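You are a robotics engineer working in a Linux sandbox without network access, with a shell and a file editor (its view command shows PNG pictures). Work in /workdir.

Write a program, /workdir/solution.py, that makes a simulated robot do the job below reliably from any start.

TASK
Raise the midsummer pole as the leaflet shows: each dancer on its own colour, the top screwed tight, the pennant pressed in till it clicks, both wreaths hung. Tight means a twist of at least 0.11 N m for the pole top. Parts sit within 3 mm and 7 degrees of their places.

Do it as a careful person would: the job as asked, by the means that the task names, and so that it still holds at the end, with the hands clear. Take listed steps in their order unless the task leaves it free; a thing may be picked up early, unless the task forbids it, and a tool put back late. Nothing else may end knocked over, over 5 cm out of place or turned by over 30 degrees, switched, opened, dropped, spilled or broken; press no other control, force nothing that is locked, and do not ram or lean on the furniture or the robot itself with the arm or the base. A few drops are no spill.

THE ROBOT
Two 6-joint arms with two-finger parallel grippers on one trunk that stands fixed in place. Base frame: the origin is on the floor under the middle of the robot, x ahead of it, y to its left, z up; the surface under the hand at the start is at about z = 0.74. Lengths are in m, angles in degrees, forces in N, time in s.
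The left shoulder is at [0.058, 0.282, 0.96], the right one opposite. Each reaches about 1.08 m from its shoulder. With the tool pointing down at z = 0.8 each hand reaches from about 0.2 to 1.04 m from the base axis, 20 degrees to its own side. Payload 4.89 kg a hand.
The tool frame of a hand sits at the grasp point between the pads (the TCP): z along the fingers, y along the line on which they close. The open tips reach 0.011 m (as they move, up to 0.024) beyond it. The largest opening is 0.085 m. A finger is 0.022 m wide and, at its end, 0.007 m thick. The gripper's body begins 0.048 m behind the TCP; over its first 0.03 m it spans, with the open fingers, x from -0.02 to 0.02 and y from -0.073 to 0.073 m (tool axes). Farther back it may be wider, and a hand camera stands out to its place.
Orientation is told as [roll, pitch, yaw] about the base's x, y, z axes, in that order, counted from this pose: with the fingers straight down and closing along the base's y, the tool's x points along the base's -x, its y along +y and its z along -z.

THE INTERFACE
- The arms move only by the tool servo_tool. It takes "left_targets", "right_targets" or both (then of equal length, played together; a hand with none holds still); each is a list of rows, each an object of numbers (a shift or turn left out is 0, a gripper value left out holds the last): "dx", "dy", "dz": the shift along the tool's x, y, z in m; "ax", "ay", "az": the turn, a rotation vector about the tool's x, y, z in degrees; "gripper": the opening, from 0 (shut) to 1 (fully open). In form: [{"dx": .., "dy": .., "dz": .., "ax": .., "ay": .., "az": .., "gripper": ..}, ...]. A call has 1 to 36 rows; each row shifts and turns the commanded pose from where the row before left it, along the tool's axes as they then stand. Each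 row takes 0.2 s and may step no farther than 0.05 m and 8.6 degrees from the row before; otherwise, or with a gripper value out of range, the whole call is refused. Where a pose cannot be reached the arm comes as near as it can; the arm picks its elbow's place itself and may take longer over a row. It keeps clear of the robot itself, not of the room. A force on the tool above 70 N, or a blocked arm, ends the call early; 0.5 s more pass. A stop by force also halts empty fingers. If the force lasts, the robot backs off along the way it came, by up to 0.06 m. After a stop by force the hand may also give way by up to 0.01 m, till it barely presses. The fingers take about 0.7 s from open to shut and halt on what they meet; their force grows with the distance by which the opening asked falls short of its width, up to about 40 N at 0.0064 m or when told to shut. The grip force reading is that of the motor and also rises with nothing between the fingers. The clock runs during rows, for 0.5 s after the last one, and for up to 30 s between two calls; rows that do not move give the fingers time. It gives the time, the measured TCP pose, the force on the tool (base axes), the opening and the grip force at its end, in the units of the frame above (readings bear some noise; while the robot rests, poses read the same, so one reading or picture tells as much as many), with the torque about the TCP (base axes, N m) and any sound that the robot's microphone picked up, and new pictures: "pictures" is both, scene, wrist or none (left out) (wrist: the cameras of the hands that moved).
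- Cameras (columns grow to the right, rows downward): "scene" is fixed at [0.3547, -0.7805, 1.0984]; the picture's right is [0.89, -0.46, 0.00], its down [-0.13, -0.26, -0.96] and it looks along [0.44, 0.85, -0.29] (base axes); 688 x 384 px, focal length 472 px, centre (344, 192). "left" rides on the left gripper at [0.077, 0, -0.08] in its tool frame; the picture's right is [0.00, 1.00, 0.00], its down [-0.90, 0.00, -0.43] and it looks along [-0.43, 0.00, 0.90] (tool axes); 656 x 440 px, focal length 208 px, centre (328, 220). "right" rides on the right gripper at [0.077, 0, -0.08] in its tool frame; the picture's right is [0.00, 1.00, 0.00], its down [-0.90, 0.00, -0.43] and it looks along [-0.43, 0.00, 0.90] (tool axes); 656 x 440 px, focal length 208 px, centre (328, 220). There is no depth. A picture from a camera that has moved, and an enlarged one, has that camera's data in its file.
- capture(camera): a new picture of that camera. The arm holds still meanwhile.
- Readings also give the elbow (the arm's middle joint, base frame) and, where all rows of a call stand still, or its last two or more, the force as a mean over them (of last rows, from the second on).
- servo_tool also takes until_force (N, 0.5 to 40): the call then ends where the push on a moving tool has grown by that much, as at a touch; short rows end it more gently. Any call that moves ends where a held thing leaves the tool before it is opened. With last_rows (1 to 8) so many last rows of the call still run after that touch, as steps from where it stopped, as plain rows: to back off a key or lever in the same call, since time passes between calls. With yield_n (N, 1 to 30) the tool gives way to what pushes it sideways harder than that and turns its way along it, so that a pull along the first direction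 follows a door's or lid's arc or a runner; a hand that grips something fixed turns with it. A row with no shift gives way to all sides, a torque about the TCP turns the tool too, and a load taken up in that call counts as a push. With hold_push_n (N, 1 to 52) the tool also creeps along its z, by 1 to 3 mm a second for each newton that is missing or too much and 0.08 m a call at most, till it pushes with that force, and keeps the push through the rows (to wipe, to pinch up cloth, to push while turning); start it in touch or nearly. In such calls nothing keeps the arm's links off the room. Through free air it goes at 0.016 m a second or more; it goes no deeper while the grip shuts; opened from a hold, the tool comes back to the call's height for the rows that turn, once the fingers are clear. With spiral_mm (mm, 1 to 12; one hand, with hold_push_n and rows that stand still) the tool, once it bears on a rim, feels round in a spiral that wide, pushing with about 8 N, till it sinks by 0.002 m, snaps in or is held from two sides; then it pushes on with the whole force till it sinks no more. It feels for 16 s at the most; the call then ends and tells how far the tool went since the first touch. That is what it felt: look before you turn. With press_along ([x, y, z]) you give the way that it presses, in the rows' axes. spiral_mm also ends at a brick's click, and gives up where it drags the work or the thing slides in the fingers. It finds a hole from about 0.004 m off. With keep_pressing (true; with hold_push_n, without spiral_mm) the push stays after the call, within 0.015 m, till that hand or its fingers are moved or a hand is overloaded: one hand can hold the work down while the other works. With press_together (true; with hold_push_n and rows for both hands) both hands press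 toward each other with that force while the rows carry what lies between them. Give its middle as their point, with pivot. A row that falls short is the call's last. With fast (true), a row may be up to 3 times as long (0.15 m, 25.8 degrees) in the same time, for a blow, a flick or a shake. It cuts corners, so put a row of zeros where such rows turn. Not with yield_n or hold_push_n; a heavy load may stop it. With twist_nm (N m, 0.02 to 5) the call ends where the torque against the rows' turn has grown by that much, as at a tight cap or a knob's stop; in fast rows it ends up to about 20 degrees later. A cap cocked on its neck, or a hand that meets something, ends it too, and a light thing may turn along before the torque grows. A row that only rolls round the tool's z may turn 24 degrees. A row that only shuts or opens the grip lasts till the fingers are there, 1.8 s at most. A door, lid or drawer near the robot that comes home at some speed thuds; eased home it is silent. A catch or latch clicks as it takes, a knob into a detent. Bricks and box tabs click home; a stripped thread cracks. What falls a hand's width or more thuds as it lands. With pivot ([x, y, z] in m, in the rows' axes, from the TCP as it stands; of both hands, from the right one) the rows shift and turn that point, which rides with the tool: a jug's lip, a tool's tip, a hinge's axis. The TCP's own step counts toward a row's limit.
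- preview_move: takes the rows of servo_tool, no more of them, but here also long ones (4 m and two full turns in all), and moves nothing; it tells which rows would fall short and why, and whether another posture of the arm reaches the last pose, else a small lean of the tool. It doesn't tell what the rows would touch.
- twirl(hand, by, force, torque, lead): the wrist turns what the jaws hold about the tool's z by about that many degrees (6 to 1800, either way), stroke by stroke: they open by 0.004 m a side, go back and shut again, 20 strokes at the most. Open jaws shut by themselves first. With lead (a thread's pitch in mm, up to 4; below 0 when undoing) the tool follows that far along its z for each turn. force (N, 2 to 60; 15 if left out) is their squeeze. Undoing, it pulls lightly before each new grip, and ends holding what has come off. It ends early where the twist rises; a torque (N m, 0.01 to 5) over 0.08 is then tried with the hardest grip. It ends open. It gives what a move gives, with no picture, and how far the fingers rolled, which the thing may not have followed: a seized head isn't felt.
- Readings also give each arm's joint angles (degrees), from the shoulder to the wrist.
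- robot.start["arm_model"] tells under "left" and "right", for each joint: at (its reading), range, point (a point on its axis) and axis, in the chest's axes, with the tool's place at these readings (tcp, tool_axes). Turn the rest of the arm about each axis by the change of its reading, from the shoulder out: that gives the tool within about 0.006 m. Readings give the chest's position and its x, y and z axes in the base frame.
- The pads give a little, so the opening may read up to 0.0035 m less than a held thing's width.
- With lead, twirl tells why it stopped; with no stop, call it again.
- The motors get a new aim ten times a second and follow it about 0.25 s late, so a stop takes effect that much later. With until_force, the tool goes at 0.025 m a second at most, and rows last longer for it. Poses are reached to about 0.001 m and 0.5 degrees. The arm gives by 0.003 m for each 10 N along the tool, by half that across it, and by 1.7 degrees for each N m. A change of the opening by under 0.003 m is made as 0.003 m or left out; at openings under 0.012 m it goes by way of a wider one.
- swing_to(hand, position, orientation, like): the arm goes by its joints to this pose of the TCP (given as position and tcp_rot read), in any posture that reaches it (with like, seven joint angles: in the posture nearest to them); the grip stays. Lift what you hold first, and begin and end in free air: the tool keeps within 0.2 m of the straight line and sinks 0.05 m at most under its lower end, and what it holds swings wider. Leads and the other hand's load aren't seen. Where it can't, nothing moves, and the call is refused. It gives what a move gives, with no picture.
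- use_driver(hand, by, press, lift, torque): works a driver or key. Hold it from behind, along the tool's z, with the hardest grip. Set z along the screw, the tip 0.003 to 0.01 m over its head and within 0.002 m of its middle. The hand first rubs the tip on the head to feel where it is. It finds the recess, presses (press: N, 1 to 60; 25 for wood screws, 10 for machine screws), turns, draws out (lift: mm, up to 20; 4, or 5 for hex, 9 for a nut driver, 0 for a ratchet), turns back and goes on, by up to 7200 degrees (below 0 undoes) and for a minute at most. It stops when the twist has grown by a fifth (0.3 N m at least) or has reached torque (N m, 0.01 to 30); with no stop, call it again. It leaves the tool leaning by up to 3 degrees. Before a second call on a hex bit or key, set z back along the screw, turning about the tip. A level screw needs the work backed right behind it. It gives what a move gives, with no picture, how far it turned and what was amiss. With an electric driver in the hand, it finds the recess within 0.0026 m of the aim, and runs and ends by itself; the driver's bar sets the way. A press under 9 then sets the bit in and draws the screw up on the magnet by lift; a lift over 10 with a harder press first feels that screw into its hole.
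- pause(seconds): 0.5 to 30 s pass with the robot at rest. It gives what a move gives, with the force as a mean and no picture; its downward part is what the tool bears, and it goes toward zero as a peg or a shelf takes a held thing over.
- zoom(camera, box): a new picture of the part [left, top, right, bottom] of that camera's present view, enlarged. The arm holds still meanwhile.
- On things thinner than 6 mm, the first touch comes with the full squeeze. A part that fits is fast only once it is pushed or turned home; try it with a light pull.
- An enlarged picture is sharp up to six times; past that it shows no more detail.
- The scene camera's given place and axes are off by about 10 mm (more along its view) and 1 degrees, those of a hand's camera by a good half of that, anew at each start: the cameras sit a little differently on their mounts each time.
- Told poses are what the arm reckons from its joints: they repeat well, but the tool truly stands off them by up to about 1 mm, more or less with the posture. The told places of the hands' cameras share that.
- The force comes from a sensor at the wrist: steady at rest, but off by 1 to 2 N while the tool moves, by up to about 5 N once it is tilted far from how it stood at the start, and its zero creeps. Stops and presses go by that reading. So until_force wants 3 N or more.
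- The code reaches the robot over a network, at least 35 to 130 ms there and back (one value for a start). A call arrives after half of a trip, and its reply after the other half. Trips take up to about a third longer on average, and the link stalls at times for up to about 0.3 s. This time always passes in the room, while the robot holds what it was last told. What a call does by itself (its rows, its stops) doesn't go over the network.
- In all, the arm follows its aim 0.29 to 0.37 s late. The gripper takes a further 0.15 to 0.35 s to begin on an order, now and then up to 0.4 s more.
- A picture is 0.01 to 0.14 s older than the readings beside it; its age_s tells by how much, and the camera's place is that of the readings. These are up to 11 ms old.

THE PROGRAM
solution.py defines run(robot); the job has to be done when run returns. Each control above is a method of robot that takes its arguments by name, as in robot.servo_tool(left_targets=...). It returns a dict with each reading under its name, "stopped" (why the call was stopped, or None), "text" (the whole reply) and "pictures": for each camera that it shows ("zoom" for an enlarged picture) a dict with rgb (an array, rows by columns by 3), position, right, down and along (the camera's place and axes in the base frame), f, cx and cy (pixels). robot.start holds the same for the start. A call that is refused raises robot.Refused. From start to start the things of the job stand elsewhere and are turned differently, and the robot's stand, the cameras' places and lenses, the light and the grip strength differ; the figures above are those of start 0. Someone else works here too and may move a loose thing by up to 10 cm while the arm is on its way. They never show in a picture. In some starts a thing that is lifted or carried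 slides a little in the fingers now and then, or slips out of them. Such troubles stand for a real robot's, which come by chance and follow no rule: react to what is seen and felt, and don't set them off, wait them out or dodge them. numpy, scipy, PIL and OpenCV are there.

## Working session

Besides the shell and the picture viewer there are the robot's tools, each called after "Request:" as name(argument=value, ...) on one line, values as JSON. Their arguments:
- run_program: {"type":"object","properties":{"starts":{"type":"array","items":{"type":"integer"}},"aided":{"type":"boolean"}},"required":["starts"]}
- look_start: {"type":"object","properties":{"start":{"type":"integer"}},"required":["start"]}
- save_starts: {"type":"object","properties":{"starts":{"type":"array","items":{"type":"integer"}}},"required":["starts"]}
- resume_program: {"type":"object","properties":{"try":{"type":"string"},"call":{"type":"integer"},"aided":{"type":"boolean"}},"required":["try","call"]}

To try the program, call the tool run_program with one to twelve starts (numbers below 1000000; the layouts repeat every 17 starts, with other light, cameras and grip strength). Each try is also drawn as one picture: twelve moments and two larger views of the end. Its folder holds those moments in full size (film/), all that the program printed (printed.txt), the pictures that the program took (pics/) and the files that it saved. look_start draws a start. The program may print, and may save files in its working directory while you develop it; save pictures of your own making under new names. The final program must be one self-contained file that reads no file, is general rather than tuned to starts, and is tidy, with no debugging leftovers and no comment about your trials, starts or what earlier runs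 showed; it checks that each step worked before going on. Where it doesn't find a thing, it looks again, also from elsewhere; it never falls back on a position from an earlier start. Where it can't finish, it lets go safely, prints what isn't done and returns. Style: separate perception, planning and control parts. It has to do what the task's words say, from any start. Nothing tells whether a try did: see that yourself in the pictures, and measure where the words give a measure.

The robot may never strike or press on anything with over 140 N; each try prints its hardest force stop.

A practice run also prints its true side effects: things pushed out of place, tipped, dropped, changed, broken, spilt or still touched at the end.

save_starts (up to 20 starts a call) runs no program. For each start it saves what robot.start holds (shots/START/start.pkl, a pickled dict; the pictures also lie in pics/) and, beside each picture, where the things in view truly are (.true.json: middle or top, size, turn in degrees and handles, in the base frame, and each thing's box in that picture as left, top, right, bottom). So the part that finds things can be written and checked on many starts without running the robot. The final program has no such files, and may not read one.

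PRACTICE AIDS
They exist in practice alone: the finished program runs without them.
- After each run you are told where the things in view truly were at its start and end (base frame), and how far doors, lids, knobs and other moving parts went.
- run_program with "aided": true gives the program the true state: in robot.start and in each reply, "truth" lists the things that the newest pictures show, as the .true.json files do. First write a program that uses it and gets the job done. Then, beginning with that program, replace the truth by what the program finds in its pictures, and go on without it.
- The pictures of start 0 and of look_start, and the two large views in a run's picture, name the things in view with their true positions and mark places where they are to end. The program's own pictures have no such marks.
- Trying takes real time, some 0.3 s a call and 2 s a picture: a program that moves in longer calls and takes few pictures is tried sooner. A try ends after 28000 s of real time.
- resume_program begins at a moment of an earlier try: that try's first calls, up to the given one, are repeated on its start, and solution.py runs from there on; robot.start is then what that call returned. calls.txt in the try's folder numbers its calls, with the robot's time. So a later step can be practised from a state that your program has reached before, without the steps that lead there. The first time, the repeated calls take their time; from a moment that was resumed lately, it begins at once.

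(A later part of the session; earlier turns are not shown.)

```bash
cd /workdir && wc -l src/*.py && cat build.sh
```

```text
    61 src/a2_arm.py
   112 src/a_geometry.py
    98 src/b_mesh.py
   196 src/c2_table.py
   116 src/c_parts.py
   204 src/d2_sight.py
   389 src/d_vision.py
   503 src/e_plan.py
   147 src/f_control.py
   602 src/g_job.py
  2428 total
#!/bin/bash
# build.sh [dev]: concatenates the sources into solution.py
cd /workdir
cat src/a_geometry.py src/a2_arm.py src/b_mesh.py src/c_parts.py src/c2_table.py src/d_vision.py src/d2_sight.py src/e_plan.py src/f_control.py src/g_job.py > solution.py
[ "$1" = dev ] && cat dev_tail.py >> solution.py
python -c "import solution" && (python -m pyflakes solution.py 2>/dev/null | head; true)
```

```bash
cd /workdir && cat src/e_plan.py
```

```text
# =============================================================================
# PLANNING: what the arms reach, where they pass freely, how each part is carried
# =============================================================================
LINK_RADII = np.array([0.06, 0.067, 0.058, 0.05])        # with a margin
CORNERS = np.array(list(itertools.product((0, 1), repeat=3)))
OPEN = 0.085
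ROOMY, TIGHT = 0.009, 0.0008                            # clearance on the way, and at the work itself

Carry = namedtuple("Carry", "cost side grip goal spare")    # spare: how much wider than the part the fingers open


def hand_boxes(width):
    """The half of the hand on the tool's +y side, as (low corner, high corner) of boxes."""
    half, tip = width / 2, tip_reach(width)
    return np.array([
        [(-0.011, half, tip - 0.037), (0.011, half + 0.007, tip)],
        [(-0.011, half, tip - 0.037), (0.011, half + 0.0135, tip - 0.005)],
        [(-0.018, half, tip - 0.050), (0.018, half + 0.024, tip - 0.030)],
        [(-0.020, half, -0.062), (0.020, half + 0.034, tip - 0.038)],
        [(-0.021, 0, -0.100), (0.021, 0.076, -0.052)],
        [(-0.040, 0, -0.150), (0.040, 0.042, -0.075)],
        [(0.030, 0, -0.128), (0.101, 0.026, -0.079)],
        [(-0.059, 0, -0.124), (0.0, 0.021, -0.082)]])


def box_points(boxes):
    """The corners of each box of the hand, and of its mirror image."""
    points = (boxes[:, :1] + CORNERS * (boxes[:, 1:] - boxes[:, :1])).reshape(-1, 3)
    return np.vstack([points, points * (1, -1, 1)])


def parked(side):
    return pose((0.55, 0.42 * SIDES[side], 1.12), tool_axes(0, 10))


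class Scene:
    """Where the things are believed to be."""

    def __init__(self):
        self.frames = {}
        self.fitted = []            # the parts that sit in their places
        self.finished = set()       # those of them that have had their last touch: turned, tightened or pressed
        self.failures = []          # the grips that have been tried in vain
        self.stays = {side: parked(side) for side in SIDES}     # where each hand is while the other works
        self.table, self.edge = 0.74, 0.6
        self.rooms = {}

    def forget(self, name):
        """Gives up the place of a thing, and of all that sits on it."""
        self.frames.pop(name, None)
        self.fitted, self.finished = [other for other in self.fitted if other != name], self.finished - {name}
        for other in self.fitted:
            if PARTS[other].parent == name:
                self.forget(other)

    def in_rack(self, name):
        return name in ("pole", "pennant") and self.frames[name][2, 2] > 0.9 and not self.near_seat(name, self.frames[name])

    def has_seat(self, name):
        return PARTS[name].parent in ["foot"] + self.fitted

    def near_seat(self, name, frame):
        return self.has_seat(name) and gap(frame, self.seats(name)[0][0])[0] < 0.025 and frame[2, 2] > 0.9

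    def ground_of(self, name, frame):
        """The part on which this one lies at that pose, if it is not on the table; else its own name."""
        middle = apply(frame, PARTS[name].model.centre) - self.frames["foot"][:3, 3]
        return PARTS[name].parent if self.near_seat(name, frame) else name

    def others(self, *names):
        return [(PARTS[name].model, frame) for name, frame in self.frames.items() if name not in names]

    def room(self, side, *left_out):
        """The free space for that arm; it is worked out anew only when something has changed."""
        frames = [frame for _, frame in self.others(*left_out)] + [self.stays[other_side(side)]]
        key = side, self.table, np.round(frames, 4).tobytes()
        if key not in self.rooms:
            if len(self.rooms) > 40:
                self.rooms.clear()
            self.rooms[key] = Room(self, side, left_out)
        return self.rooms[key]

    def seats(self, name):
        """The poses in which a part sits in its place, and the direction in which it goes there."""
        part = PARTS[name]
        parent = self.frames[part.parent]
        if name == "pennant":
            parent = pose(parent[:3, 3], axes_from(parent[:3, 2], self.frames["foot"][:3, 1]))
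        if name in WREATHS and parent[1, 0] * SIDES[name.split()[0]] < 0:
            parent = parent @ pose(rot=turn(Z, 180))
        return [parent @ part.seat @ twin for twin in part.twins], -parent[:3, 0 if name in WREATHS else 2]

    def copy(self):
        scene = Scene()
        vars(scene).update(vars(self), frames=dict(self.frames), fitted=list(self.fitted), stays=dict(self.stays))
        return scene

    def before(self, name):
        """The scene as it will be when it is this part's turn."""
        scene = self.copy()
        for earlier in ORDER[:ORDER.index(name)] * (name not in DANCERS):
            if earlier not in scene.fitted:
                scene.frames[earlier] = scene.seats(earlier)[0][0]
                scene.fitted.append(earlier)
        return scene

    def move_foot(self, frame):
        """Puts the foot there, with all that sits on it."""
        change, self.frames["foot"] = frame @ inverse(self.frames["foot"]), frame
        for name in self.fitted:
            self.frames[name] = change @ self.frames[name]


class Room:
    """The free space for one arm, with some things left out of account."""

    def __init__(self, scene, side, left_out):
        self.side, self.table, self.edge = side, scene.table, scene.edge
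        clouds = [(apply(frame, model.cloud), model.grain) for model, frame in scene.others(*left_out)]
        tool = scene.stays[other_side(side)]
        clouds.append((apply(tool, box_points(hand_boxes(0.02))), 0.012))
        joints = joints_for(other_side(side), tool)
        if joints is not None:
            clouds += [(np.linspace(*ends, 8), 0.05) for ends in arm_at(other_side(side), joints)[1]]
        self.tree = cKDTree(np.vstack([points for points, _ in clouds]))
        self.points = np.ascontiguousarray(self.tree.data.T, np.float32)
        self.radii = np.concatenate([np.full(len(points), radius, np.float32) for points, radius in clouds])
        self.costs = {}

    def ball_gap(self, middles, radius):
        distances, nearest = self.tree.query(middles, distance_upper_bound=np.max(radius) + 0.06)
        return (distances - radius - self.radii[nearest % len(self.radii)]).min()

    def gaps(self, joints, width, load=None):
        """How far arm, hand and load (points in the tool's frame) stay from the things, and from the table."""
        tool, links = arm_at(self.side, joints)
        boxes = hand_boxes(width)
        local = np.float32(tool[:3, :3].T) @ (self.points - np.float32(tool[:3, 3:]))
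        local[1] = np.abs(local[1])
        near = np.flatnonzero((local[1] < 0.095) & (np.abs(local[0] - 0.02) < 0.1) & (np.abs(local[2] + 0.06) < 0.11))
        local, (low, high) = local[:, None, near], np.float32(boxes.transpose(1, 2, 0)[..., None])
        outside = np.maximum(np.maximum(low - local, local - high), 0) ** 2
        things = (np.sqrt((outside[0] + outside[1] + outside[2]).min(axis=0)) - self.radii[near]).min(initial=0.02)
        balls = np.vstack([np.linspace(*links[0], 11)[3:10], *np.linspace(links[1:, 0], links[1:, 1], 5)])
        radii = np.r_[np.full(7, LINK_RADII[0]), np.tile(LINK_RADII[1:], 5)]
        things = min(things, self.ball_gap(balls, radii))
        over = np.maximum([self.edge - balls[:, 0], balls[:, 2] - self.table], 0)
        table = min((np.hypot(*over) - radii).min(), apply(tool, box_points(boxes))[:, 2].min() - self.table)
        if load is not None:
            load = apply(tool, load)
            things, table = min(things, self.ball_gap(load, 0.002)), min(table, load[:, 2].min() - self.table)
        return things, table

    def cost(self, tool, width):
        """How unwelcome a pose is for work: inf if it is out of reach or touches something."""
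        if tool[2, 2] > 0.2 or tool[2, 3] < self.table:
            return np.inf
        key = (np.round(tool[:3], 4) + 0.0).tobytes(), width
        if key not in self.costs:
            joints = joints_for(self.side, tool)
            things, table = (0, 0) if joints is None else self.gaps(joints, width)
            self.costs[key] = np.inf
            if min(things, table) > TIGHT:
                slack = np.minimum(joints - JOINT_RANGES[:, 0], JOINT_RANGES[:, 1] - joints)
                self.costs[key] = (4 * max(0, 1 - things / 0.012) ** 2 + 2 * (np.maximum(0, 1 - slack / 18) ** 2).sum()
                                   + abs(joints[5]) / 300)
        return self.costs[key]

    def cost_along(self, tool, shift, width):
        """The worst cost on a straight move from that pose."""
        worst = 0.0
        for share in (0, 1, 0.3, 0.6):
            worst = max(worst, self.cost(shifted(tool, share * shift), width)) if worst < np.inf else worst
        return worst

    def reachable(self, tool):
        """Joint angles for the pose, drawn toward the shoulder as far as need be."""
        inward = unit((shoulder(self.side) - tool[:3, 3]) * (1, 1, 0))
        options = (joints_for(self.side, shifted(tool, pull * inward)) for pull in np.arange(0, 0.3, 0.02))
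        return next((joints for joints in options if joints is not None), None)

    def leg(self, start, end, width, load, margin):
        """Closely spaced joint angles that take the TCP about straight from start to end; None if that isn't free."""
        knots = [start, end]
        for _ in range(2):
            for index in range(len(knots) - 1, 0, -1):
                middle = (knots[index - 1] + knots[index]) / 2
                places = [arm_at(self.side, joints)[0][:3, 3] for joints in knots[index - 1:index + 1]]
                better = joints_for(self.side, pose(np.mean(places, axis=0), arm_at(self.side, middle)[0][:3, :3]))
                knots.insert(index, middle if better is None or np.abs(better - middle).max() > 30 else better)
                if min(self.gaps(knots[index], width, load)) < margin:
                    return None
        moved, turning = gap(arm_at(self.side, start)[0], arm_at(self.side, end)[0])
        count = int(max(moved + 0.002 * turning, 0.002 * abs(end[5] - start[5])) / 0.045) + 1
        way = [a + (b - a) * step / count for a, b in zip(knots, knots[1:]) for step in range(1, count + 1)]
        return way if all(min(self.gaps(joints, width, load)) > margin for joints in way) else None

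    def route(self, start, goal, width, load=None, floor=0.08):
        """A low, free way between two poses, as a few legs, each a list of poses; None if there is none."""
        ends = self.reachable(start), joints_for(self.side, goal)
        if ends[0] is None or ends[1] is None:
            return None
        margins = [min(ROOMY, min(self.gaps(joints, width, load)) - MM) for joints in ends]
        margin = max(min(margins), 0.004)

        @functools.lru_cache(None)
        def way_out(end, height, step):
            tool = (start, goal)[end]
            via = self.reachable(shifted(tool, np.r_[step, max(height - tool[2, 3], 0)]))
            return None if via is None else self.leg(ends[end], via, width, load, margins[end])

        def effort(option):
            nearest = min(start[0, 3] + option[1][0], goal[0, 3] + option[2][0])
            off_table = load is not None and nearest < self.edge + 0.05
            return option[0] + norm(option[1]) + norm(option[2]) + 0.3 * off_table

        def ways_across(first, last):
            """Straight over; or first, while turning, to a corner that lies beside the last pose."""
            yield [self.leg(first, last, width, load, margin)]
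            here, there = (arm_at(self.side, joints)[0] for joints in (first, last))
            corner = self.reachable(shifted(there, 0.9 * (here[1, 3] - there[1, 3]) * Y))
            final = None if corner is None else self.leg(corner, last, width, load, margin)
            yield [final and self.leg(first, corner, width, load, margin), final]

        low, high = sorted(tool[2, 3] + max(0, floor - self.gaps(joints, width, load)[1])
                           for tool, joints in zip((start, goal), ends))
        heights = [low, (low + high) / 2] + [high + rise for rise in (0, 0.02, 0.045, 0.08, 0.12, 0.17, 0.23, 0.3)]
        steps = [(0, 0), (-0.04, 0), (-0.16, 0)] + [tuple(0.07 * level(angle)[:2]) for angle in range(0, 360, 45)]
        for height, first, last in sorted(itertools.product(heights, steps, steps), key=effort):
            out, back = way_out(0, height, first), way_out(1, height, last)
            for across in ways_across(out[-1], back[-1]) if out and back else ():
                if all(across):
                    return [[arm_at(self.side, joints)[0] for joints in leg]
                            for leg in (out, *across, back[-2::-1] + [ends[1]])]
        return None


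def stand_off(name, grip):
    """How far the hand must draw back for its fingers to be well clear of the part."""
    behind = tip_reach(grip.width) - apply(inverse(grip.tool), PARTS[name].model.points)[:, 2]
    return float(np.clip(behind.max() + 0.014, 0.05, 0.085))


def lift_for(name):
    return PARTS[name].entry + 0.016 if name in ("pole", "pennant", "crossbar") else 0.03


def hover_for(name):
    """How far before its seat a part first halts: over the heads of the dancers, if it goes on the foot."""
    part = PARTS[name]
    return 0.086 - part.seat[2, 3] if part.parent == "foot" else part.entry + 0.025


def attempt_of(name, side, grip):
    return name, side, grip.tool.tobytes()


def taking_cost(room, name, frame, grip, lift=0.0):
    """The cost of taking a part by that grip, and the spare opening with which to come."""
    tool = frame @ grip.tool
    cost = room.cost_along(tool, lift * Z, grip.width)
    if cost == np.inf:
        return cost, 0.0
    back = -stand_off(name, grip) * tool[:3, 2]
    return min((max(cost, room.cost_along(tool, back, min(grip.width + spare, OPEN))) + extra, spare)
               for spare, extra in ((0.016, 0), (0.008, 0.7)))


def putting_cost(room, name, goal, way, grip, hover):
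    tool = goal @ grip.tool
    cost = room.cost_along(tool, -hover * way, grip.width)
    if cost == np.inf:
        return cost
    return max(cost, room.cost_along(tool, -stand_off(name, grip) * tool[:3, 2], min(grip.width + 0.008, OPEN)))


def best_carry(scene, name, frame, goals, limit, way=None):
    """The best way to take a part from frame, in a single grip, to one of the goals.

    Given the way into them, they are its seats; else they are on the table."""
    part, seated, best = PARTS[name], way is not None, None
    grips, spare_grips = part.grips_for(frame)
    grips, hover, way = (grips, hover_for(name), way) if seated else (grips + spare_grips, 0.025, -Z)
    for side in SIDES:
        taking = scene.room(side, name, scene.ground_of(name, frame))
        putting = scene.room(side, name, part.parent if seated else name)
        across = max(0.0, -2.0 * SIDES[side] * (frame[1, 3] + goals[0][1, 3]))
        for grip in sorted(grips, key=lambda grip: grip.cost):
            if grip.cost + across >= limit:
                break
            cost, spare = taking_cost(taking, name, frame, grip, lift_for(name))
            cost += grip.cost + across + 1.5 * scene.failures.count(attempt_of(name, side, grip))
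            for goal in goals:
                if cost < limit:
                    total = cost + putting_cost(putting, name, goal, way, grip, hover) + gap(frame, goal)[1] / 400
                    if total < limit:
                        best, limit = Carry(total, side, grip, goal, spare), total
    return best


def carry_home(scene, name, frame=None, limit=12.0):
    """The best way to take a part to its place in a single grip, when its turn has come.

    A pennant that lies flat is stood in the top any way round, to be taken anew from above."""
    scene = scene.before(name)
    frame = scene.frames[name] if frame is None else frame
    seats, way = scene.seats(name)
    if name == "pennant" and frame[2, 2] < 0.5:
        seats = [seats[0] @ spin for spin in spins(24)]
    return best_carry(scene, name, frame, seats, limit, way)


def free_spots(scene, name, site):
    """Places on the table, well clear of all else and of the foot's site, the handiest first."""
    taken = cKDTree(np.vstack([apply(frame, model.cloud)[:, :2] for model, frame in scene.others(name)]))
    spots = np.array(list(itertools.product(scene.edge + np.arange(0.08, 0.27, 0.03), np.arange(-0.3, 0.4, 0.03))))
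    free = np.minimum(taken.query(spots)[0], np.linalg.norm(spots - site[:2], axis=1) - 0.11) - PARTS[name].model.radius
    merit = 8 * np.minimum(free, 0.05) - np.abs(spots[:, 0] - site[0]) - 0.7 * np.abs(spots[:, 1] - site[1])
    merit -= 0.3 * np.linalg.norm(spots - scene.frames[name][:2, 3], axis=1)
    kept = []
    for index in np.argsort(-merit):
        if free[index] > 0.015 and all(norm(spots[index] - spot[:2]) > 0.07 for spot in kept):
            kept.append(np.r_[spots[index], scene.table])
    return kept


def placings(part, frame, spot):
    """The ways to set a part down on a spot, each as a list of poses that are the same for it."""
    choices = [[pose(spot) @ resting(part.model) @ twin for twin in part.twins]] * part.round
    if frame[2, 2] < 0.9 or not part.round:
        rest = min((turn_onto(frame[2, :3], rest[2, :3]) for rest in part.rests(frame)),
                   key=lambda rot: norm(turn_vector(rot)))
        choices += [[pose(spot) @ spin @ resting(part.model, frame[:3, :3] @ rest.T)] for spin in spins(12)]
    return choices


def carry_aside(scene, name, site=None, twice=False):
    """A way to set a part down where it is easily taken on to its place, or, given a site, off the foot's way.

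    With twice, it may have to be set down once more on its way."""
    def onward(first, limit):
        if site is not None:
            return first
        if not twice:
            return carry_home(scene, name, first.goal, limit)
        then = scene.copy()
        then.frames[name] = part.squared(first.goal)
        return best_carry(then, name, then.frames[name], placings(part, first.goal, spot)[0], limit)

    part, frame, best = PARTS[name], scene.frames[name], None
    if scene.in_rack(name) or twice and not part.round:
        return None
    for rank, spot in enumerate(free_spots(scene, name, scene.frames["foot"][:3, 3] if site is None else site)[:6]):
        for goals in placings(part, frame, spot):
            limit = (best.cost if best else 16.0 + 4 * twice) - 0.5 * rank
            first = best_carry(scene, name, frame, goals, limit)
            then = first and onward(first, limit - first.cost)
            if then:
                best = first._replace(cost=first.cost + then.cost + 0.5 * rank)
    return best


def free_release(scene, side, name, tool, held):
    """A pose at which the held part, as it hangs, is a little over a free spot of the table."""
    then = scene.copy()
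    then.frames[name] = tool @ held
    for spot in free_spots(then, name, scene.frames["foot"][:3, 3]):
        there = pose(spot + 0.02 * Z) @ resting(PARTS[name].model, then.frames[name][:3, :3]) @ inverse(held)
        for rise in (0, 0.02, 0.04):
            if scene.room(side).cost(shifted(there, rise * Z), OPEN / 2) < np.inf:
                return shifted(there, rise * Z)
    return parked(side)


def site_cost(scene, frame):
    """How ill a pose of the foot suits the work: the hands must reach over it, with the crossbar facing them."""
    place = frame[:3, 3]
    near, far = sorted(SIDES, key=lambda side: norm(shoulder(side) - scene.frames["rack"][:3, 3]))
    reach = max(norm((place - shoulder(near))[:2]) - 0.78, norm((place - shoulder(far))[:2]) - 0.83)
    askew = abs(wrap(heading(frame[:3, 0]) - 90, 180))
    if reach > 0.035 or askew > 31 or not 0.105 < place[0] - scene.edge < 0.19:
        return np.inf
    return (max(reach, 0) / 0.03) ** 2 + (askew / 30) ** 2 + (max(0, scene.edge + 0.125 - place[0]) / 0.025) ** 2


def plan_site(scene):
    """Where to slide the foot, and the loose parts that are in the way of that."""
    frame, options = scene.frames["foot"], []
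    clouds = {name: apply(there, PARTS[name].model.cloud)[::4, :2] for name, there in scene.frames.items()
              if name not in ["foot"] + scene.fitted}
    yaws = sorted(heading(frame[:3, 0]) + wrap(yaw - heading(frame[:3, 0]), 180) for yaw in range(60, 121, 10))
    for x, y in itertools.product(scene.edge + np.arange(0.11, 0.19, 0.01), np.arange(-0.2, 0.2, 0.01)):
        sites = [pose((x, y, frame[2, 3]), turn(Z, yaw)) for yaw in yaws]
        cost, site = min(((site_cost(scene, site) + gap(frame, site)[1] / 90, site) for site in sites),
                         key=lambda option: option[0])
        if cost < np.inf:
            way = cKDTree(np.linspace(frame[:2, 3], (x, y), 12))
            blockers = [name for name, cloud in clouds.items() if way.query(cloud)[0].min() < 0.075 + 0.008]
            for name, cloud in clouds.items():
                wanted = 0.09 if name in FIXTURES else 0.03
                cost += 2 * np.clip(1 - (np.linalg.norm(cloud - (x, y), axis=1).min() - 0.075) / wanted, 0, 1) ** 2
            if not set(blockers) & {*FIXTURES, "pole", "pennant"}:
                options.append((cost + 6 * gap(frame, site)[0] + 3 * len(blockers), site, blockers))
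    best = np.inf, None, []
    for cost, site, blockers in sorted(options, key=lambda option: option[0])[:60]:
        if cost < best[0]:
            then = scene.copy()
            then.move_foot(site)
            for name in {"pole", "pennant"} - set(scene.fitted):
                cost += max(0, (carry_home(then, name, limit=7) or [20])[0] - 3.3)
            best = min(best, (cost, site, blockers), key=lambda option: option[0])
    return best[1:]


def best_slide(scene, site):
    """The best hand and grip with which to slide the foot to the site: by two free pegs, or by the pole."""
    frame, options = scene.frames["foot"], []
    name, grips = ("pole", POLE_HOLDS) if "pole" in scene.fitted else ("foot", PARTS["foot"].grips)
    for side in SIDES:
        room = scene.room(side, "foot", name)
        for grip in grips:
            cost, spare = taking_cost(room, name, scene.frames[name], grip)
            tool, joints = inverse(frame) @ scene.frames[name] @ grip.tool, []
            if cost < np.inf:
                way = [between(frame, site, share) @ tool for share in np.linspace(0, 1, 8)]
                cost += max(room.cost(step, min(grip.width + spare, OPEN)) for step in way)
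                joints = [joints_for(side, step) for step in way]
            if cost < np.inf and np.abs(np.diff(joints, axis=0)).max() < 90:
                options.append(Carry(cost + grip.cost, side, grip, site, spare))
    return min(options, key=lambda carry: carry.cost, default=None)


def rolled(side, tool, roll):
    """The pose turned about its own z, so that the last joint stands at that angle; None if it is out of reach."""
    joints = joints_for(side, tool)
    joints = joints_for(side, tool @ pose(rot=turn(Z, 90))) if joints is None else joints
    return None if joints is None else arm_at(side, np.r_[joints[:5], roll])[0]


def best_turning(scene, name, handy):
    """The hand that can turn a fitted dancer farthest, the handy one if it will do, and the range of its roll."""
    back, options = stand_off(name, TURN_GRIP), []
    for side in SIDES:
        room = scene.room(side, name, "foot")
        tools = {roll: rolled(side, scene.frames[name] @ TURN_GRIP.tool, roll) for roll in range(-160, 161, 20)}
        free = {roll: tool is not None and room.cost_along(tool, back * Z, TURN_GRIP.width + 0.008) < np.inf
                for roll, tool in tools.items()}
        runs = [list(run) for is_free, run in itertools.groupby(free, free.get) if is_free]
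        options += [(run[-1] - run[0] + 90 * (side == handy), side, run[0], run[-1]) for run in runs if len(run) > 2]
    return max(options)[1:] if options else None


def best_screwing(scene):
    """The best hold on the pole that leaves the other hand free to turn the top; None if there is none."""
    tool, options = scene.frames["top"] @ SCREW_GRIP.tool, []
    for side in SIDES:
        room = scene.room(other_side(side), "pole")
        holds = [(*taking_cost(room, "pole", scene.frames["pole"], grip), grip) for grip in POLE_HOLDS]
        turning = [rolled(side, tool, roll) for roll in range(-150, 151, 30)]
        for cost, spare, grip in sorted(holds, key=lambda hold: hold[0] + hold[2].cost)[:4]:
            if cost < np.inf and turning[0] is not None:
                then = scene.copy()
                then.stays[other_side(side)] = scene.frames["pole"] @ grip.tool
                free, back = then.room(side, "top", "pole", "crossbar"), stand_off("top", SCREW_GRIP)
                cost += grip.cost + max(free.cost_along(step, back * Z, 0.034) for step in turning)
                options.append(Carry(cost, other_side(side), grip, scene.frames["pole"], spare))
    return min((carry for carry in options if carry.cost < np.inf), key=lambda carry: carry.cost, default=None)


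def best_press(scene, place):
    """The hand, and its pose, with which to press down at that place."""
    options = [(side, pose(place, tool_axes(yaw))) for side in SIDES for yaw in range(-90, 91, 30)]
    return min(options, key=lambda option: scene.room(option[0], "pennant").cost_along(option[1], 0.03 * Z, 0.03))


def outlook(scene, side, x, y, yaw):
    """A free pose, high over that place or near it, from which to look at the table; None if there is none."""
    tools = (pose((x - back, y, z), tool_axes(yaw, 16)) for back in (0, 0.05, 0.1) for z in (1.1, 1.15))
    return next((tool for tool in tools if scene.room(side).cost_along(tool, -0.01 * Z, OPEN) < 2.5), None)


def viewpoint(point, yaw, lean, roll, distance):
    """A tool pose that shows the point clear of the fingers, looking along that yaw and lean, rolled about the ray."""
    ray = turn(Z, yaw) @ turn(Y, -lean) @ -Z
    rot = turn(ray, roll) @ tool_axes(yaw, lean - 13)
    return pose(point - distance * ray - rot @ CAMERA[:3, 3], rot)


def calibration_poses(scene, side, count=7):
    """Free poses that show the foot from directions as different as may be, in the order of the wrist's roll."""
    point, room, options = scene.frames["foot"][:3, 3], scene.room(side), []
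    for yaw, lean, roll in itertools.product((0, 35, -35), (5, 18, 30, 42), range(-135, 136, 45)):
        tools = (viewpoint(point, heading(point - shoulder(side)) + yaw, lean, roll, distance)
                 for distance in np.arange(0.31, 0.5, 0.02))
        options += itertools.islice((tool for tool in tools if room.cost(shifted(tool, -0.01 * Z), OPEN) < 1.2), 1)
    chosen = options[:1]
    while len(chosen) < min(count, len(options)):
        novelty = [min(gap(tool, other)[1] + 2 * angle_between(tool[2, :3], other[2, :3]) for other in chosen)
                   for tool in options]
        chosen.append(options[np.argmax(novelty)])
    return sorted(chosen, key=lambda tool: joints_for(side, tool)[5])
```

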